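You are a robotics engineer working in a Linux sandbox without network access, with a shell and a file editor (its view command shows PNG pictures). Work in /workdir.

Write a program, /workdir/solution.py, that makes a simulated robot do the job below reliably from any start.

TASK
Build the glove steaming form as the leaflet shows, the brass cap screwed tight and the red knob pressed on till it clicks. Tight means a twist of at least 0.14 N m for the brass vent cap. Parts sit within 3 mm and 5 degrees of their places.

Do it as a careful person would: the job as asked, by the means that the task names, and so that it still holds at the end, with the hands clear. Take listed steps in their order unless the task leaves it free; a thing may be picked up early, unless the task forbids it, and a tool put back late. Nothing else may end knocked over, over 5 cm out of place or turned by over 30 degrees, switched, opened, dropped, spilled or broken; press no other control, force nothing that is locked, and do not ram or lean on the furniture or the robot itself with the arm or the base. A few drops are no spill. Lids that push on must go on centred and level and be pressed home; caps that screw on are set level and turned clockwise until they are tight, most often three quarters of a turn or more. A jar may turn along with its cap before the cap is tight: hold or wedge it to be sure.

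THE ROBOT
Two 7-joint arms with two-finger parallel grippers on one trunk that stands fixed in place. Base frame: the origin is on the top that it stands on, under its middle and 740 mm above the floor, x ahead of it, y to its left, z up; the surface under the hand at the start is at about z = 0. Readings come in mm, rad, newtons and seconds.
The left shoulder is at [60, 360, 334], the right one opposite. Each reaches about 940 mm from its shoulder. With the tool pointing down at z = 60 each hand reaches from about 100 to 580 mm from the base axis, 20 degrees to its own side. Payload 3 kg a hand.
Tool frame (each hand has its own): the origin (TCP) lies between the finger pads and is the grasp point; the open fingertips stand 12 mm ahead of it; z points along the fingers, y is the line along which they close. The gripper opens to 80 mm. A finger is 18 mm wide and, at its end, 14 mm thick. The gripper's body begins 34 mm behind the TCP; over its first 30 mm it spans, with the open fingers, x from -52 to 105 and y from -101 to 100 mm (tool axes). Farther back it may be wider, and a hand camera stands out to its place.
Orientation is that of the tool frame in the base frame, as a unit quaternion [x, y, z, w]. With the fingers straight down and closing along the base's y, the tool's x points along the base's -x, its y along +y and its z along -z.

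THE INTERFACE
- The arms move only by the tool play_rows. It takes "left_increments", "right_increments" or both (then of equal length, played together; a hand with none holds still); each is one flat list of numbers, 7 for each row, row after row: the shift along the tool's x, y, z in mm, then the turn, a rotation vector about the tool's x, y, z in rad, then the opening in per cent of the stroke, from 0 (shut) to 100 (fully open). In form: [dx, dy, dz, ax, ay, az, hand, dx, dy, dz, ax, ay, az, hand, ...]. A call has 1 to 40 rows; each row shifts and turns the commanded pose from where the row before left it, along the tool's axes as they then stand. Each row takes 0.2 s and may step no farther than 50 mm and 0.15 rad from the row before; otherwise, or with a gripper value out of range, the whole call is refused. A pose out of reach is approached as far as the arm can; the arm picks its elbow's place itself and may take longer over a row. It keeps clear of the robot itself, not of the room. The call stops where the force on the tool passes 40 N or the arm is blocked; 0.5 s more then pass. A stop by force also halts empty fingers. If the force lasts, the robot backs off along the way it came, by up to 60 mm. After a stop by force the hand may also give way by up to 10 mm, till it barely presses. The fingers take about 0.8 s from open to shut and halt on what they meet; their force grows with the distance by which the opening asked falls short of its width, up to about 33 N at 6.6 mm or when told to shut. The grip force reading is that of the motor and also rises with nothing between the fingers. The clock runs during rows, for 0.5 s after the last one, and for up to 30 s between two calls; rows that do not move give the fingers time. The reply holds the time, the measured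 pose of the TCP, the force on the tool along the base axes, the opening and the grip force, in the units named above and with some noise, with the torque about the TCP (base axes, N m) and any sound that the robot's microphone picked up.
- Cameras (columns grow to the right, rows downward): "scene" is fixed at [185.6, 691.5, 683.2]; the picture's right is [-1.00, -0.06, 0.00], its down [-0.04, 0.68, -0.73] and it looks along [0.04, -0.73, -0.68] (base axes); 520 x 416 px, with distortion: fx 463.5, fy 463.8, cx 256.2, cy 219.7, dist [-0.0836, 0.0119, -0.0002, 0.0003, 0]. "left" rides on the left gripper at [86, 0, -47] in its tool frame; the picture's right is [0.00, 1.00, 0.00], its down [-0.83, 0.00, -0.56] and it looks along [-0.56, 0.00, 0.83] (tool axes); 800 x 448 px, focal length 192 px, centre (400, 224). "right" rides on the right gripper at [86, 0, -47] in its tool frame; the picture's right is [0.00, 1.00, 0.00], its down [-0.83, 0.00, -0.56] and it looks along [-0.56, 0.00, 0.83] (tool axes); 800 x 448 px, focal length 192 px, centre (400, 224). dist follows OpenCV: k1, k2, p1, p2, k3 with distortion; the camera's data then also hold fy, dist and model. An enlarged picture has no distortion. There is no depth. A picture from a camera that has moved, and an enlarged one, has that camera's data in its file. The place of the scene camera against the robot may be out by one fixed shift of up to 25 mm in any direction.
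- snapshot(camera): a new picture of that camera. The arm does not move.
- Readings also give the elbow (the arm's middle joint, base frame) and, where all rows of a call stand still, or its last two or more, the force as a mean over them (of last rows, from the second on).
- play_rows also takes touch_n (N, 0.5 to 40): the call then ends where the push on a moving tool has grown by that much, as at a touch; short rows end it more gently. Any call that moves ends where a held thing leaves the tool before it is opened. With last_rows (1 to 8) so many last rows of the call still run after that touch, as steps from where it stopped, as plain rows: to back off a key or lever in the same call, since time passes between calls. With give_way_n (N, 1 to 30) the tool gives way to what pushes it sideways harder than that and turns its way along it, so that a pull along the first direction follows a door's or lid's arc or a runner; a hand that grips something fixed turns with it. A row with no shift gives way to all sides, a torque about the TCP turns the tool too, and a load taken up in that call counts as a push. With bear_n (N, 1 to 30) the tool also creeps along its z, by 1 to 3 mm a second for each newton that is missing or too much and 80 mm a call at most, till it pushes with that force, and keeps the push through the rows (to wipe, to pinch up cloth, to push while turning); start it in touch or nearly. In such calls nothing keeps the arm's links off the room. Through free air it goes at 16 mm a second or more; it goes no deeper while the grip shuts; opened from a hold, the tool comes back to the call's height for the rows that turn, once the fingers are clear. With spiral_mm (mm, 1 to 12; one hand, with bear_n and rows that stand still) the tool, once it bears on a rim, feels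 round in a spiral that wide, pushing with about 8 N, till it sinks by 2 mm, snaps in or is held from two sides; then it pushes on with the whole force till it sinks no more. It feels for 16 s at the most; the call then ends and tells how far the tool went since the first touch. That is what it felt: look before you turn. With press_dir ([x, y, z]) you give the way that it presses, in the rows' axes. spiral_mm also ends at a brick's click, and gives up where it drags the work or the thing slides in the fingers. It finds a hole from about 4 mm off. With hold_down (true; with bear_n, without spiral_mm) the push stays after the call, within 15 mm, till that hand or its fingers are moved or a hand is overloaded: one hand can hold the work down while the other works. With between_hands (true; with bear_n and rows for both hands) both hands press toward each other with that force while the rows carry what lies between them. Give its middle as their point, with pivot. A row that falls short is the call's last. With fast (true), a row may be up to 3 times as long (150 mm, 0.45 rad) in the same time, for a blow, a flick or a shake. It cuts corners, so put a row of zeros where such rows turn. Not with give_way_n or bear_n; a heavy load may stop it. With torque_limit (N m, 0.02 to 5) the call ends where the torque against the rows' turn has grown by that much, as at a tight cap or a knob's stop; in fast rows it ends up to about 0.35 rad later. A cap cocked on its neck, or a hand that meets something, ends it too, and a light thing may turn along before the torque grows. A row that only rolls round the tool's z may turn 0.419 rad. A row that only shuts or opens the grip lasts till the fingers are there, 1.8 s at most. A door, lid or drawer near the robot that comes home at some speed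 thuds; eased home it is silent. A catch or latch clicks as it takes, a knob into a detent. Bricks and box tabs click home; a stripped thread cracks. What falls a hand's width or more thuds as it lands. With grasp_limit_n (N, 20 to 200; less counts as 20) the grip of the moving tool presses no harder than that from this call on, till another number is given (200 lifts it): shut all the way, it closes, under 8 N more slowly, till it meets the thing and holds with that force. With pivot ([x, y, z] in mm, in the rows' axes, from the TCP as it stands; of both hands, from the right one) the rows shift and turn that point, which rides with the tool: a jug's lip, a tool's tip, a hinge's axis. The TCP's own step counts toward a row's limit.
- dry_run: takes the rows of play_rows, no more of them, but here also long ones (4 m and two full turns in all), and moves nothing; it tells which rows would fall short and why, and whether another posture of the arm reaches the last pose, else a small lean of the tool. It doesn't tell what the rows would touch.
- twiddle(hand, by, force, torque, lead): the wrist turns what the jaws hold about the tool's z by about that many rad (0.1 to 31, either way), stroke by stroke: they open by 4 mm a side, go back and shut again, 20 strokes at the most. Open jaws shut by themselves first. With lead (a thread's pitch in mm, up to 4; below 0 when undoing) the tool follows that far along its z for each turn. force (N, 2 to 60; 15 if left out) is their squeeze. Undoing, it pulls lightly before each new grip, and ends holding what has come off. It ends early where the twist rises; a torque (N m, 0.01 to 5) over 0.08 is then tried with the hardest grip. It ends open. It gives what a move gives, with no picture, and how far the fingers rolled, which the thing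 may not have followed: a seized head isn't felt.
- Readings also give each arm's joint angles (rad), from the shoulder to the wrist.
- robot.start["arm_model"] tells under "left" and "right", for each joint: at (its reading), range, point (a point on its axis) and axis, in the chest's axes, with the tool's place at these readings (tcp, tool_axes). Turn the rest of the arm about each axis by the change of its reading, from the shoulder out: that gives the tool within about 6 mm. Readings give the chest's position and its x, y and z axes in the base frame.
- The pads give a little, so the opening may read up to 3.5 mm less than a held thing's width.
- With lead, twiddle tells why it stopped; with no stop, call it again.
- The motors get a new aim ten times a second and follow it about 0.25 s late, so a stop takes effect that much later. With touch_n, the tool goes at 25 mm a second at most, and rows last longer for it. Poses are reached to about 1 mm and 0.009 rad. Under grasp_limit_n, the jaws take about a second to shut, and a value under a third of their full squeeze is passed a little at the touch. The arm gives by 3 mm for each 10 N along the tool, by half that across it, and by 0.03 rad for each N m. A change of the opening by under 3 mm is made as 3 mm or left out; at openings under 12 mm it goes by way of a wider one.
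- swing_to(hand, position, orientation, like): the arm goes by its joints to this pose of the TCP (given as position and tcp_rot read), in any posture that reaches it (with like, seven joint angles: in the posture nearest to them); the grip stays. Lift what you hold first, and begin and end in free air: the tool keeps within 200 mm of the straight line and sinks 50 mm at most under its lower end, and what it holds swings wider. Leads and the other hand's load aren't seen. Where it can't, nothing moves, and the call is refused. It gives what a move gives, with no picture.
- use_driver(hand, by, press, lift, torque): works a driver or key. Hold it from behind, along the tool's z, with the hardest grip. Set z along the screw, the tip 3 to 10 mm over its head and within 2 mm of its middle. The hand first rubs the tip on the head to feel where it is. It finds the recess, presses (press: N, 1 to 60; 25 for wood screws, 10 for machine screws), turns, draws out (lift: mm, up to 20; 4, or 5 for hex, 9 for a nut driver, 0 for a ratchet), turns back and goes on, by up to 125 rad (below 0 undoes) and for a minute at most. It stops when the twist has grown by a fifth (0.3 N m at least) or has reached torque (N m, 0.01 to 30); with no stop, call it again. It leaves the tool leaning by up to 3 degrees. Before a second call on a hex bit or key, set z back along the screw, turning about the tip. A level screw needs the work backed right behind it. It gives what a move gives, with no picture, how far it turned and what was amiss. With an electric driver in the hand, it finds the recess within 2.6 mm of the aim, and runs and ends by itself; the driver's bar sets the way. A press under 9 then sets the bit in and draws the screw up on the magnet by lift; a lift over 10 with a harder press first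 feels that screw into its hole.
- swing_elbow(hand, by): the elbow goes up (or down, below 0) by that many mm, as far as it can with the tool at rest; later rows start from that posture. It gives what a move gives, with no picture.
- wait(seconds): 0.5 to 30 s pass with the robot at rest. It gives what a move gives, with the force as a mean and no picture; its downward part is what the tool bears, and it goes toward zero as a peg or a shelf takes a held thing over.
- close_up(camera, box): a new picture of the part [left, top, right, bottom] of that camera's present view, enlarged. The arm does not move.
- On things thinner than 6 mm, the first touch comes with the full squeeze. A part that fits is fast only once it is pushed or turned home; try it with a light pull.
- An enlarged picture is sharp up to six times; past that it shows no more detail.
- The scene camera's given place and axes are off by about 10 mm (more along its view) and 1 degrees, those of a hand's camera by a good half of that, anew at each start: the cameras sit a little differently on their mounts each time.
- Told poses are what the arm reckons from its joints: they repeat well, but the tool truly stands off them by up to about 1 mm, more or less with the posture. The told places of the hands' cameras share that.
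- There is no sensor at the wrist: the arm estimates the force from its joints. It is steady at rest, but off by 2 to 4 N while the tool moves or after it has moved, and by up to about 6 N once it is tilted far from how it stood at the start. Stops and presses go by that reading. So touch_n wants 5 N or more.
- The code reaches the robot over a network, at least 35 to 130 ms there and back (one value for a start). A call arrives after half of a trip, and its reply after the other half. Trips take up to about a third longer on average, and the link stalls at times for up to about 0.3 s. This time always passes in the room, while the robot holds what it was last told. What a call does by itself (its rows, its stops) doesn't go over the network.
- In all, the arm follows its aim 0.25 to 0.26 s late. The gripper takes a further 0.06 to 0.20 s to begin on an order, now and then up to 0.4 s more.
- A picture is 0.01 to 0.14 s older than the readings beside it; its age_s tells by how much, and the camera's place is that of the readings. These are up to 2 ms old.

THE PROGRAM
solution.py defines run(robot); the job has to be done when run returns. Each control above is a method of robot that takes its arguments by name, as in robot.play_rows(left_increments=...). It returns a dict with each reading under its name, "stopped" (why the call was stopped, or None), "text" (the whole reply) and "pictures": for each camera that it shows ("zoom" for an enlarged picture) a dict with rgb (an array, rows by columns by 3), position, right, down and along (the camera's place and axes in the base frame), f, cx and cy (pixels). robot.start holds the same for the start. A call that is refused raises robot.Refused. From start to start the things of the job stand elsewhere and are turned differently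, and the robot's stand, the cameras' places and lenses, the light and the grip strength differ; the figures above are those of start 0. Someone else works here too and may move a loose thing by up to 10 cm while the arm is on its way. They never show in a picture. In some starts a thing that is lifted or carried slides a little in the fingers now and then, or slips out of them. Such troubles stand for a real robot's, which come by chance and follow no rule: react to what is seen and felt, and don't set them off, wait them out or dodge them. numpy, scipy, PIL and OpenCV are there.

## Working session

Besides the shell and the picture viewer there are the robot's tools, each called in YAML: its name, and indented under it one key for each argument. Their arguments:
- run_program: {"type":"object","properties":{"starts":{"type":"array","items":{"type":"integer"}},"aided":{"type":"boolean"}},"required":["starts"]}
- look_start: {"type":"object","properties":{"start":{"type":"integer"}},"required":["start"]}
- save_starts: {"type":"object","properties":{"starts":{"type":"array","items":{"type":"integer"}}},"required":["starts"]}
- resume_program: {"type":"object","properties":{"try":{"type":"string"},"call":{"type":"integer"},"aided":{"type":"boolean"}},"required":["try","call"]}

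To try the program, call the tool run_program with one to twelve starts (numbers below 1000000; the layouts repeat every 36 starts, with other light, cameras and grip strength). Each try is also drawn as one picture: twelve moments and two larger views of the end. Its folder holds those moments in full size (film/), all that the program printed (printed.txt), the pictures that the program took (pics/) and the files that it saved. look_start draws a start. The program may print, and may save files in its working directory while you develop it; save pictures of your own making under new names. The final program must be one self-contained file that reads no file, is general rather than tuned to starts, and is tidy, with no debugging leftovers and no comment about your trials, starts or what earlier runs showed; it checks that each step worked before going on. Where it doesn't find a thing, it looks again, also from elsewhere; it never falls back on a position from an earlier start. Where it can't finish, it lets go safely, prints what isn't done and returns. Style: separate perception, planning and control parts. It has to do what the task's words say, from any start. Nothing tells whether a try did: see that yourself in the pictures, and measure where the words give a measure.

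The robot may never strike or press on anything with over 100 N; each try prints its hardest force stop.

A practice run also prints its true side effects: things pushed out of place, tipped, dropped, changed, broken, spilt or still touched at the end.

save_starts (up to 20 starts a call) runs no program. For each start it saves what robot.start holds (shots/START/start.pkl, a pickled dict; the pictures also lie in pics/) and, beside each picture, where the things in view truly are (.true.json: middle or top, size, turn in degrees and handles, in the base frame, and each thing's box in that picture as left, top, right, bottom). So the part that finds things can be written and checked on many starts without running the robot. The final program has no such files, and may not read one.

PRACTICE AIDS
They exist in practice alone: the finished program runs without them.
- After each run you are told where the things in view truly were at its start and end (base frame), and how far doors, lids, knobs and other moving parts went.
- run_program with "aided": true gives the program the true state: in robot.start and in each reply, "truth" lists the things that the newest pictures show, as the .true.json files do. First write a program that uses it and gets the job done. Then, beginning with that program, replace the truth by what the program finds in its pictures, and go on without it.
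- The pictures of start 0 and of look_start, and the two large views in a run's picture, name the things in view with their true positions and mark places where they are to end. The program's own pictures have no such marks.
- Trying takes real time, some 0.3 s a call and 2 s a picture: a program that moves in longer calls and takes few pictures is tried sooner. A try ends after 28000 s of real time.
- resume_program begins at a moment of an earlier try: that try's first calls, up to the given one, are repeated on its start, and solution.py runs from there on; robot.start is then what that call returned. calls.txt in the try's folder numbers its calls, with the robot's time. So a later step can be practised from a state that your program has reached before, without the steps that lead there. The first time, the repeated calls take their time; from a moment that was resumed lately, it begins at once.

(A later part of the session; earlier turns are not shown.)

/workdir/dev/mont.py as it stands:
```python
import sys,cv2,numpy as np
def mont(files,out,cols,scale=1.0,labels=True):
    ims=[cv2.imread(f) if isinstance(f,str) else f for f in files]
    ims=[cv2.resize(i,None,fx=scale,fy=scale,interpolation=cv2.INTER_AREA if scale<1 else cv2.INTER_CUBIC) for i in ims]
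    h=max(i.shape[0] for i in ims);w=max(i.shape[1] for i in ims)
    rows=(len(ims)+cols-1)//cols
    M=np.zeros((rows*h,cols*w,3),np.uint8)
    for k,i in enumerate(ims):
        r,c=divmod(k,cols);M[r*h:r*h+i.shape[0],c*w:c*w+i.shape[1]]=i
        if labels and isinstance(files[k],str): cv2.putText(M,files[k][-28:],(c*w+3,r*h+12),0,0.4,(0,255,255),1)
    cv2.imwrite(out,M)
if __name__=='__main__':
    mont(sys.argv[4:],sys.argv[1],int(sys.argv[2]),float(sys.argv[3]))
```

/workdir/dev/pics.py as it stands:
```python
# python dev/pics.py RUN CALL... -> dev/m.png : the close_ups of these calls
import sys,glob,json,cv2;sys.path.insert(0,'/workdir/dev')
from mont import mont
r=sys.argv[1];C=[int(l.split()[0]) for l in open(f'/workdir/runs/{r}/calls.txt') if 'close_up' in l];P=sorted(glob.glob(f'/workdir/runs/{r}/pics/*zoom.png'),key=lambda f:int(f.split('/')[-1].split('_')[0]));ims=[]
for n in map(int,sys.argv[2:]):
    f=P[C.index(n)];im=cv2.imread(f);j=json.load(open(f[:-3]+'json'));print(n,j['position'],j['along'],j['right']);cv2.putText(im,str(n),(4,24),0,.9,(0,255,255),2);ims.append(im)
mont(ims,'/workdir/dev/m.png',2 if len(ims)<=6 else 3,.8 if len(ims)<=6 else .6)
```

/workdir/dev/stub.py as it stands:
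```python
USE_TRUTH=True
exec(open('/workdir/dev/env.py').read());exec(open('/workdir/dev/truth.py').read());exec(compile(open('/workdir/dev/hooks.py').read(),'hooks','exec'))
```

```bash
cd /workdir; cat src/e_world.py
```

```text
# =============================================================================
# Perception: what is where on the table
# =============================================================================

CELL, CORNER, MAP_SIZE = 2.0, np.array([-20.0, -860.0]), (340, 800)        # the map of the table, in cells along x and y
TINTS = {"cap": "brass", "knob": "red", **dict.fromkeys(DIGITS, "grey")}
HUES = {"table": (0, 0), "grey": (-0.21, 0.06), "blue": (-0.16, -0.12), "wood": (-0.15, 0.32),      # how much greener and warmer
        "red": (-0.66, 0.58), "brass": (0.16, 0.68)}                                                # than the table each tint is

# Before the table has been seen: as high as the leaflet and the parts may stand. After that: what no picture shows.
UNSEEN = solid((530, 0, 135), (420, 1500, 270)) + solid((300, 0, 55), (640, 1500, 110))
CLUTTER_HEIGHT = 45.0
FAR_SIDE = solid((660, 0, CLUTTER_HEIGHT / 2), (100, 1700, CLUTTER_HEIGHT))


class Stance:
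    """A way that a kind of thing rests on the table, and how to search for it: by its outline at one height,
    at each of some turns (degrees). The doubts are the other poses that the same outline may stand for."""

    def __init__(self, kind, height, turns=(0,), doubts=(np.eye(4),), rest=np.eye(4)):
        self.kind, self.height, self.turns, self.doubts, self.rest = kind, height, np.radians(turns), doubts, rest


EITHER_WAY = pose(rotation=turn(Z, [0, np.pi]))
STANCES = [
    Stance("base", 22, range(0, 180, 4), EITHER_WAY), Stance("rack", RACK_HEIGHT, range(0, 180, 3)),
    Stance("leaflet", 0, np.arange(-135, -44, 1.5), pose(grid(range(-42, 43, 7), [0], [0]))),
    Stance("cuff", CUFF_HEIGHT, range(0, 180, 10), EITHER_WAY), Stance("palm", PALM_HEIGHT, range(0, 180, 6), EITHER_WAY),
    Stance("cap", 15), Stance("knob", 17),
    *(Stance(kind, length - size / 2) for kind, (size, length) in DIGITS.items()),
    *(Stance(kind, size / 2, range(0, 360, 10), rest=RESTS[kind]["lying"]) for kind, (size, _) in DIGITS.items()),
]


def to_table(cells):
    return CORNER + CELL * np.asarray(cells, float)


def square(size):
    return np.ones((int(size / CELL) | 1,) * 2, np.uint8)


class Survey:
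    """Pictures of the whole table, laid onto level planes to search for things of a known shape."""

    def __init__(self, pictures):
        self.pictures, self._fields = pictures, {}
        self.soft = [cv2.GaussianBlur(picture.rgb, (0, 0), 1.2) for picture in pictures]
        self.table_hues = [self._table_hue(soft) for soft in self.soft]
        self.bare = np.max([self._from_above(picture, self._green(soft, *hue) & ~picture.blocked, 0.0)
                            for picture, soft, hue in zip(pictures, self.soft, self.table_hues)], 0)
        self.top = np.zeros_like(self.bare)
        wide = cv2.morphologyEx(self.bare, cv2.MORPH_OPEN, square(50))
        if wide.any():
            cv2.fillConvexPoly(self.top, cv2.convexHull(cv2.findNonZero(wide)), 1)

    @staticmethod
    def _hues(rgb):
        """How green, how warm and how light each pixel is."""
        return np.log(rgb + np.float32(8)) @ np.array([(-0.5, 0.5, 0), (1, 0, 0.2), (-0.5, -0.5, 0)], np.float32)

    def _table_hue(self, rgb):
        some = self._hues(rgb[::8, ::8]).reshape(-1, 3)[:, :2]
        some = some[np.abs(some[:, 1]) < 0.25]
        return np.median(some[some[:, 0] >= np.percentile(some[:, 0], 60)], 0)

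    def _green(self, rgb, green, warm):
        """Which pixels have the table's colour."""
        return np.array([np.hypot(np.minimum(row[:, 0] - green, 0), row[:, 1] - warm) < 0.45 * green for row in map(self._hues, rgb)])

    def _tints(self, rgb, table_hue):
        """For each pixel, the number of its tint."""
        hues = self._hues(rgb)[..., :2] - table_hue
        return np.argmin([np.linalg.norm(hues - hue, axis=-1) for hue in HUES.values()], 0)

    @staticmethod
    def _from_above(picture, image, height):
        """What goes with a picture's pixels, laid onto the map at a height."""
        cells = grid((100, 200), (300, 500))
        pixels = picture.project(np.c_[to_table(cells), np.full(4, height)])
        warp = cv2.getPerspectiveTransform(cells.astype(np.float32), pixels.astype(np.float32))
        return cv2.warpPerspective(image.astype(np.uint8) if image.dtype == bool else image, warp, MAP_SIZE,
                                   flags=cv2.INTER_LINEAR | cv2.WARP_INVERSE_MAP)

    def _field(self, height):
        """The edges at a height, as the pictures agree on them."""
        if height not in self._fields:
            total, views = 0.0, 0.5
            for picture, soft in zip(self.pictures, self.soft):
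                seen = cv2.erode(self._from_above(picture, ~picture.blocked, height), square(14))[..., None]
                total += seen * edge_field(self._hues(self._from_above(picture, soft, height)), 0.5, 4e-4)
                views += seen
            self._fields[height] = (total / views).astype(np.float32)
        return self._fields[height]

    def guesses(self, stance, count):
        """The poses on the table at which the outline of a stance shows best."""
        shape, eye = SHAPES[stance.kind].at(stance.rest), 1e4 * Z
        points, tangents = shape.rims(eye)
        keep = (np.abs(points[:, 2] - stance.height) < 5) & (np.abs(tangents[:, 2]) < 0.3) & shape.in_sight(points, eye)
        points, normals = points[keep], unit(np.cross(tangents[keep], Z))
        span = np.linalg.norm(points[:, :2], axis=1).max()
        coarse = int(span / 60) + 1
        cell, half = CELL * coarse, int(span / CELL / coarse) + 2
        field = cv2.GaussianBlur(self._field(stance.height), (0, 0), 0.7 * coarse)[::coarse, ::coarse]
        best, angles = np.zeros(field.shape[:2], np.float32), np.zeros(field.shape[:2])
        for angle in stance.turns:
            columns, rows = np.round((points @ turn(Z, angle).T)[:, :2] / cell).astype(int).T + half
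            kernel = np.zeros((2 * half + 1, 2 * half + 1, 2), np.float32)
            np.add.at(kernel, (rows, columns), doubled(normals @ turn(Z, angle).T))
            score = sum(cv2.filter2D(field[..., k], -1, kernel[..., k], borderType=cv2.BORDER_CONSTANT) for k in (0, 1))
            angles[score > best] = angle
            best = np.maximum(best, score)
        best *= cv2.dilate(self.top, square(max(span, 20)))[::coarse, ::coarse]
        for _ in range(count):
            spot = cv2.minMaxLoc(best)[3]
            cv2.circle(best, spot, int(0.5 * span / cell) + 2, 0, -1)
            yield pose((*to_table(np.multiply(spot, coarse)), 0), turn(Z, angles[spot[::-1]]))

    def tint(self, point):
        """The colour that a point has in most pictures."""
        tints = ["unseen"]
        for picture, soft, table_hue in zip(self.pictures, self.soft, self.table_hues):
            pixel = picture.project(point[None])
            if picture.shows(pixel)[0]:
                tints.insert(0, list(HUES)[self._tints(soft[tuple(pixel[0, ::-1].astype(int))], table_hue)])
        return max(tints, key=lambda tint: tints.count(tint) - 0.5 * (tint in ("table", "unseen")))

    def check(self, stance, guess, others, shape=None):
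        """The thing that fits the pictures near a guess, and the share of its edges that shows."""
        shape, turning = (shape or SHAPES[stance.kind]).at(stance.rest), 0.05 * (len(stance.turns) > 1)
        found = max((fit(shape, guess @ doubt, self.pictures, (4, 4, 0, 0, 0, turning), (7, 4, 2), others) for doubt in stance.doubts),
                    key=lambda found: found.share)
        thing = Thing(stance.kind, found.frame @ stance.rest)
        if thing.kind in DIGITS:
            found.share *= 0.55 + min(self.shine(thing), 0.55)
        tint = self.tint(np.r_[thing.middle[:2], stance.height + stance.rest[2, 3] * thing.upright])
        return found.share * (found.count > 15) * (tint == TINTS.get(stance.kind, tint)), thing

    def best(self, stance, shape=None):
        """The best fit of a stance anywhere; where that is poor, each picture is searched on its own around the first guess."""
        guesses = list(self.guesses(stance, 2))
        found = [self.check(stance, guess, (), shape) for guess in guesses]
        if max(share for share, _ in found) < 1.4 * CLEAR and stance.kind != "leaflet":
            nearer = [find_on_table(Thing(stance.kind, guesses[0] @ doubt), picture, (), shape)
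                      for doubt in stance.doubts for picture in self.pictures]
            found.append(self.check(stance, max(nearer, key=lambda each: each.count * each.share).frame, (), shape))
        return max(found, key=lambda pair: pair[0])

    def landmarks(self):
        """The things that are plain to find, and of which there is one only."""
        return [self.best(stance)[1] for stance in STANCES if stance.kind not in (*DIGITS, "leaflet")]

    def shine(self, digit):
        """How much brighter than its surroundings the round tip of a thumb or finger is, which tells its length."""
        size, length = DIGITS[digit.kind]
        centre, circle, gains = carry(digit.frame, (length - size / 2) * Z), turn(Z, np.arange(16) * np.pi / 8)[:, :2, 0], []
        for picture in self.pictures:
            pixels = picture.project(centre) + picture.scale(centre) * size * np.multiply.outer((0.09, 0.24, 0.68), circle)
            if picture.shows(pixels).all():
                blue = np.log(sample(picture.rgb, pixels)[..., 2] + 8.0)
                gains.append(blue[:2].mean() - np.median(blue[2]))
        return np.sum(gains) / (len(gains) + 0.2)

    def suspects(self, kind, known):
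        """The places on the table or on the base's plate at which the pictures show a part's tint, and nothing known."""
        heights, maps = range(10, 95 if kind in ("cuff", "palm") else 40, 12), []
        for height in heights:
            hits, views = 0.0, 0.5
            for picture, soft, table_hue in zip(self.pictures, self.soft, self.table_hues):
                seen = self._from_above(picture, ~picture.blocked & ~picture.cover(known), height)
                hits += seen * (self._tints(self._from_above(picture, soft, height), table_hue) == list(HUES).index(TINTS.get(kind, "grey")))
                views += seen
            maps.append(cv2.GaussianBlur((hits / views) ** 2, (0, 0), (15 if kind in ("cuff", "palm") else 7) / CELL))
        strength = np.max(maps, 0) * cv2.erode(self.top, square(70))
        for _ in range(6):
            _, peak, _, spot = cv2.minMaxLoc(strength)
            cv2.circle(strength, spot, int((15 + SHAPES[kind].height / 2) / CELL), 0, -1)
            if peak > 0.04:
                yield np.r_[to_table(spot), heights[np.argmax([each[spot[::-1]] for each in maps])]]

    def hunt(self, kind, supports, others):
        """For each suspect place, the share of a part's edges that shows where it fits best, and the part."""
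        shape = SHAPES[kind]
        for spot in self.suspects(kind, others):
            pictures = [picture for picture in self.pictures if picture.shows(picture.project(spot[None]))[0]]
            pictures.sort(key=lambda picture: angle_between(picture.eye - spot, Z) + 9 * ~shape.in_sight(spot[None], picture.eye, others)[0])
            if len(pictures) > 1:
                thing = Thing(kind, pose(spot - shape.middle))
                found = find_level(thing, pictures, supports, others)
                if found.share < 1.3 * CLEAR:
                    leaning = find_leaning(thing, pictures, supports, others)
                    found = leaning if leaning.share > found.share + 0.08 else found
                yield found.share * (found.count > 30), Thing(kind, found.frame)
                if found.share > 1.4 * CLEAR:
                    break

    def clutter(self, known):
        """Boxes around whatever else lies on the table."""
        views = sum(cv2.erode(self._from_above(picture, ~picture.cover(known) & ~picture.blocked, 0.0), square(16))
                    for picture in self.pictures)
        unknown = cv2.morphologyEx(self.top * (views > 0) * (1 - self.bare), cv2.MORPH_OPEN, square(20))
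        boxes = []
        for column, row, columns, rows, _ in cv2.connectedComponentsWithStats(unknown)[2][1:]:
            low, high = to_table((column, row)) - 4, to_table((column + columns, row + rows)) + 4
            high[0] = high[0] if high[0] < 530 else 700
            boxes += solid((*(low + high) / 2, CLUTTER_HEIGHT / 2), (*(high - low), CLUTTER_HEIGHT), 15)
        return boxes

    def spots(self):
        """Places well inside the table's edges, and in easy reach."""
        spots = grid(np.arange(200, 480, 20), np.arange(-460, 461, 20), [15])
        columns, rows = ((spots[:, :2] - CORNER) / CELL).astype(int).T
        return spots[cv2.erode(self.top, square(140))[rows, columns] > 0]


class World:
    """The loose things, the parts that sit on the base, and whatever else is in the way."""

    def __init__(self):
        self.loose, self.mounted, self.clutter, self.base, self.spots = [], [], UNSEEN, None, None
        self.fallen = set()         # the kinds of part that may rest in any way, and on the base's plate too
        self.doubted = []           # things that a close look did not bear out
        self.strange = None         # the clutter that was there before any part was touched

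    def solids(self, *without):
        things = self.loose + self.mounted + ([self.base] if self.base else [])
        return self.clutter + [part for thing in things if thing not in without for part in thing.solids]

    def riders(self, thing):
        """The parts that sit on the base, or stand in the rack."""
        if thing is self.base:
            return self.mounted
        return [part for part in self.loose if part.kind in DIGITS and distance(thing.solids, part.frame[None, :3, 3] + Z)[0] < 0
                and thing.kind == "rack"]

    @staticmethod
    def laden(thing, parts):
        """A thing with parts on it, as one shape."""
        return sum((part.shape.at(inverse(thing.frame) @ part.frame) for part in parts), thing.shape)

    def form(self, count=None):
        """The base with its parts, or with the first so many of them."""
        return self.laden(self.base, self.mounted[:count]) if self.base else SHAPES["base"]

    def move(self, thing, frame):
        """Note a thing's new pose; it takes its riders along."""
        for part in self.riders(thing):
            part.frame = frame @ inverse(thing.frame) @ part.frame
        thing.frame = frame

    @contextmanager
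    def supposing(self, thing, frame):
        """For a while, take a thing to be at another pose."""
        home = thing.frame
        self.move(thing, frame)
        yield
        self.move(thing, home)

    def doubt(self, thing):
        """Note that a thing is not, or not quite, what and where it seemed to be."""
        self.fallen.add(thing.kind)
        self.doubted.append(Thing(thing.kind, thing.frame))

    def update(self, views, wanted):
        """Find the base, the rack, the leaflet and the wanted parts; returns which of the first three are missing."""
        pictures = [picture for _, *pictures in views for picture in pictures]
        if len(wanted) == len(STEPS):       # only the full table has landmarks enough to check the cameras by
            adjust_cameras(Survey(pictures).landmarks(), views)
        survey, self.loose, missing = Survey(pictures), [], []
        for stance in STANCES[:3]:
            shape = self.form() if stance.kind == "base" else None
            share, thing = survey.best(stance, shape)
            if share < 0.8 * CLEAR:
                missing.append(stance.kind)
            elif shape:
                self.base = self.base or thing
                self.move(self.base, thing.frame)
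            else:
                self.loose.append(thing)
        self.clutter = POLE + ARM_FEET
        self._add_parts(survey, list(wanted))
        self.clutter, self.spots = UNSEEN if "leaflet" in missing else FAR_SIDE + survey.clutter(self.solids()), survey.spots()
        if self.strange is None and not missing:
            self.strange = self.clutter
        return missing

    def _add_parts(self, survey, wanted):
        """Take the clearest of all parts that seem to be there, as long as they are wanted and have room."""
        racks, others = [thing for thing in self.loose if thing.kind == "rack"], self.solids()
        guesses = [(stance, guess) for stance in STANCES if stance.kind in wanted for guess in survey.guesses(stance, 6)]
        guesses += [(Stance(kind, length - size / 2, rest=pose((0, 0, RACK_HEIGHT - PEG))), rack.frame @ pose((x, 0, 0)))
                    for rack in racks for x in RACK_HOLES for kind, (size, length) in DIGITS.items() if kind in wanted]
        found = [survey.check(stance, guess, others) for stance, guess in guesses
                 if self._has_room(Thing(stance.kind, guess @ stance.rest))]
        self._take([(share, thing) for share, thing in found
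                    if thing.kind not in self.fallen or thing.kind in DIGITS and share > 1.4 * CLEAR], wanted, CLEAR)
        lost = self.fallen.intersection(wanted) if self.base and self.strange else ()
        for kind in lost:
            supports = self.base.solids[:1] + [part for rack in racks for part in rack.solids]
            found += survey.hunt(kind, supports, self.solids(self.base, *racks) + self.base.solids[1:] + self.strange)
        self._take([(share, thing) for share, thing in found if thing.kind in lost], wanted, 0.8 * CLEAR)

    def _take(self, found, wanted, least):
        """Add the things that show clearly enough, the clearest first, and strike them from the wanted ones."""
        found = [(share - 0.15 * sum(apart(thing.frame, other.frame) < 12 for other in self.doubted), thing) for share, thing in found]
        for share, thing in sorted(found, key=lambda pair: -pair[0]):
            if share > least and thing.kind in wanted and (
                    self._has_room(thing) or thing.kind in self.fallen and thing.gap(self.solids()) > -4):
                wanted.remove(thing.kind)
                self.loose.append(thing)

    def _has_room(self, thing):
        """Whether a thing would stand neither in nor on another one, save in the rack."""
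        core = carry(thing.frame, thing.shape.edges[::4, :3] * (0.5, 0.5, 1))
        in_rack = thing.upright and thing.frame[2, 3] > 1
        core = core[core[:, 2] > RACK_HEIGHT + 4] if in_rack else np.vstack([core, core * (1, 1, 0) + Z])
        return distance(self.solids(), core, 5.0).min() > 0
```

View /workdir/runs/060_start198/film.png

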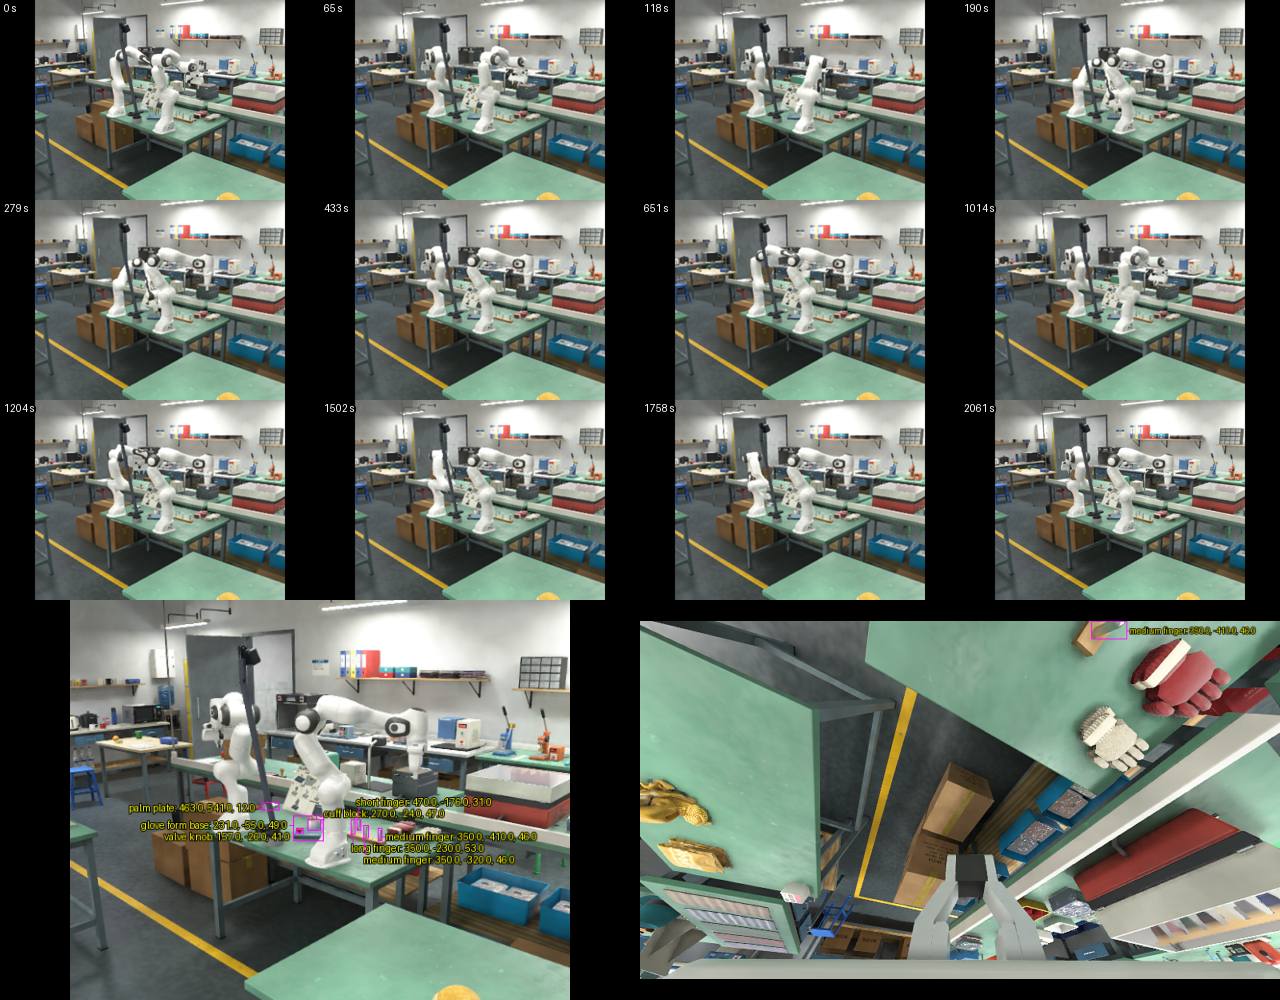

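```bash
cd /workdir; export OMP_NUM_THREADS=1; python - <<'EOF'
L=[l.split() for l in open('runs/060_start198/calls.txt')]
s=''
for l in L[225:960]:
    c={'play_rows':'p','swing_to':'s','close_up':'C','dry_run':'d','twiddle':'t'}[l[3]]
    s+=c if c!='d' else f'd[{l[0]}@{float(l[1]):.0f}]'
import re
print(re.sub(r'(s+CCCC){4}s*',' SURVEY\n',s))
EOF
cat dev/p_tip.py | head -60
```

```text
ppCpppppppCCpsssssCd[245@440]ppppppppCsp SURVEY
psssssCd[285@509]ppppppppppp SURVEY
psssssCd[327@584]pppppppppppp SURVEY
psssssCd[369@662]pppppppppp SURVEY
pssssCd[409@733]pppppppppp SURVEY
pssssssCpCd[451@817]ppppppppppp SURVEY
psCd[488@883]pppppppppp SURVEY
psssCpsCd[529@956]pppppppp SURVEY
psssCd[566@1024]pppppppppp SURVEY
psssCpsCd[607@1102]pppppppppppppppppp SURVEY
psssCd[655@1183]ppppppppppp SURVEY
psssCd[694@1251]pppppppppp SURVEY
psssCd[733@1318]pppppppppppp SURVEY
pssssCpsCd[777@1426]pppppppppp SURVEY
psssCd[818@1505]pppppppppp SURVEY
psssCd[857@1572]ppppppppppp SURVEY
CCCCsCCCCssCCCCsCCCCpssssCd[920@1670]ppppp SURVEY
CCCCsCCCCs
exec(open('/workdir/dev/stub.py').read())
for r in('flat','flat back'): GRIPS['palm',r]=[GRIPS['palm',r][0],GRIPS['palm',r][2]]
def _run(robot):
    n=int(os.getcwd().split('start')[-1]);R=np.random.default_rng(n)
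    job=Job(robot);job.prepare();job.survey();w=job.world;P=job.planner
    kind,seat,travel=STEPS[3];palm=lambda:[t for t in w.loose if t.kind=='palm'][0]
    part=palm()
    for _ in range(3):
        plan=P.plan(part,seat,travel)
        if job.grasp(plan): break
    h=job.active;job.lift(h,part);best=(np.inf,)
    for F in resting_places(P.room(h.name),part,'upright',w.spots):
        for s,r in((1,'flat'),(-1,'flat back')):
            t=Thing('palm',F@pose(-s*53*Y)@RESTS['palm'][r]);c=P.carrier(t).tip_up().cost
            if c<best[0]:
                st=place_station(P.room(h.name),part,h.grip,Goal(F),h.joints)
                if st.cost<6: best=(c,st,s)
    c,st,s=best;print('PLACE',c);job.travel(h,st.joints)
    F=st.part@pose(14*Z,turn(X,.6*s));h.move(shifted(F@h.grip.tool,25*Z),F@h.grip.tool,pace=6.)
    h.part=h.grip=None;h.open_to(80);h.rise(100,pace=8.);w.fallen.add('palm');job.lost=True;tips=0
    for it in range(16):
        try:
            if job.lost: job.survey()
            part=palm();print('PALM',part.rest,part.middle.round())
            if 'flat' not in part.rest or tips>5: return
            plan=P.carrier(part).tip_up()
            if not plan.hand: plan=P.plan(part,seat,travel)
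            print('cost',round(plan.cost,1))
            if not job.grasp(plan): continue
            h=job.active;P.tried.clear()
            if plan.goal.way is None: job.lift(h,plan.thing);job.set_aside(h,plan.goal);continue
            if not h.grip.width: job.slide(h,plan.thing,plan.goal.way);continue
            T=part.frame@plan.goal.way@h.grip.tool;T0=h.tool;tips+=1
            ok=h.play([difference(a,b) for k in range(9) for a,b in zip(*(lambda m:(m[:-1],m[1:]))(between(T0 if not k else T[k-1],T[k],np.linspace(0,1,2))))],fast=True) if tips%2 else h.play([difference(a,b) for a,b in zip(*(lambda m:(m[:-1],m[1:]))(part.frame@pose((39,-10.8*np.sign(part.frame[2,1]),0))@pose(rotation=turn(Z,-np.sign(part.frame[2,1])*np.linspace(0,np.pi/2,13)))@pose((-39,10.8*np.sign(part.frame[2,1]),0))@h.grip.tool))])
            print('TIP',tips,ok,h.width,ST['F'],round(float(np.degrees(np.linalg.norm(difference(T0,h.tool)[3:])))),round(apart(T[-1],h.tool),1))
            if ok and tips<6:
                h.try_move(*T[-2::-1],T0,pace=14.)
            job.let_go(h);h.rise(HOVER);job.lost=True
        except Trouble as e: print('Trying again:',e);job.lost=True;job.back_off()
```

```bash
cd /workdir; export OMP_NUM_THREADS=1; python dev/pics.py 060_start198 284 326 368 408 450 487 528 565 606 654 693 732 776 817 856 | cut -c1-60
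```

```text
284 [178.5, 88.4, 123.9] [-0.281, 0.4851, -0.8281] [-0.8655,
326 [198.7, 141.9, 100.2] [-0.5299, 0.5368, -0.6565] [-0.709
368 [329.9, 210.9, 122.1] [-0.3689, -0.4244, -0.8269] [0.752
408 [266.7, 91.4, 122.2] [0.2365, 0.5125, -0.8255] [-0.9086,
450 [160.9, 204.4, 123.7] [0.5453, 0.1466, -0.8253] [-0.2562
487 [353.0, 107.6, 123.1] [0.0538, 0.5587, -0.8276] [-0.9959
528 [372.5, 318.8, 121.9] [-0.0371, -0.5748, -0.8175] [0.996
565 [376.4, 167.0, 122.6] [-0.035, 0.5601, -0.8277] [-0.9983
606 [365.7, 362.5, 122.4] [0.0433, -0.5604, -0.8271] [0.997,
654 [395.6, 232.7, 123.1] [-0.1307, 0.5468, -0.827] [-0.9714
693 [338.7, 433.6, 122.2] [0.2585, -0.5011, -0.8259] [0.8924
732 [287.8, 259.0, 75.9] [0.0027, 0.8994, -0.4372] [-1.0, 0.
776 [352.6, 455.6, 123.8] [-0.5611, -0.0006, -0.8278] [0.000
817 [379.7, 544.7, 122.6] [0.5304, -0.1882, -0.8266] [0.3385
856 [321.5, 426.0, 145.0] [0.3165, 0.0845, -0.9448] [-0.2561
```

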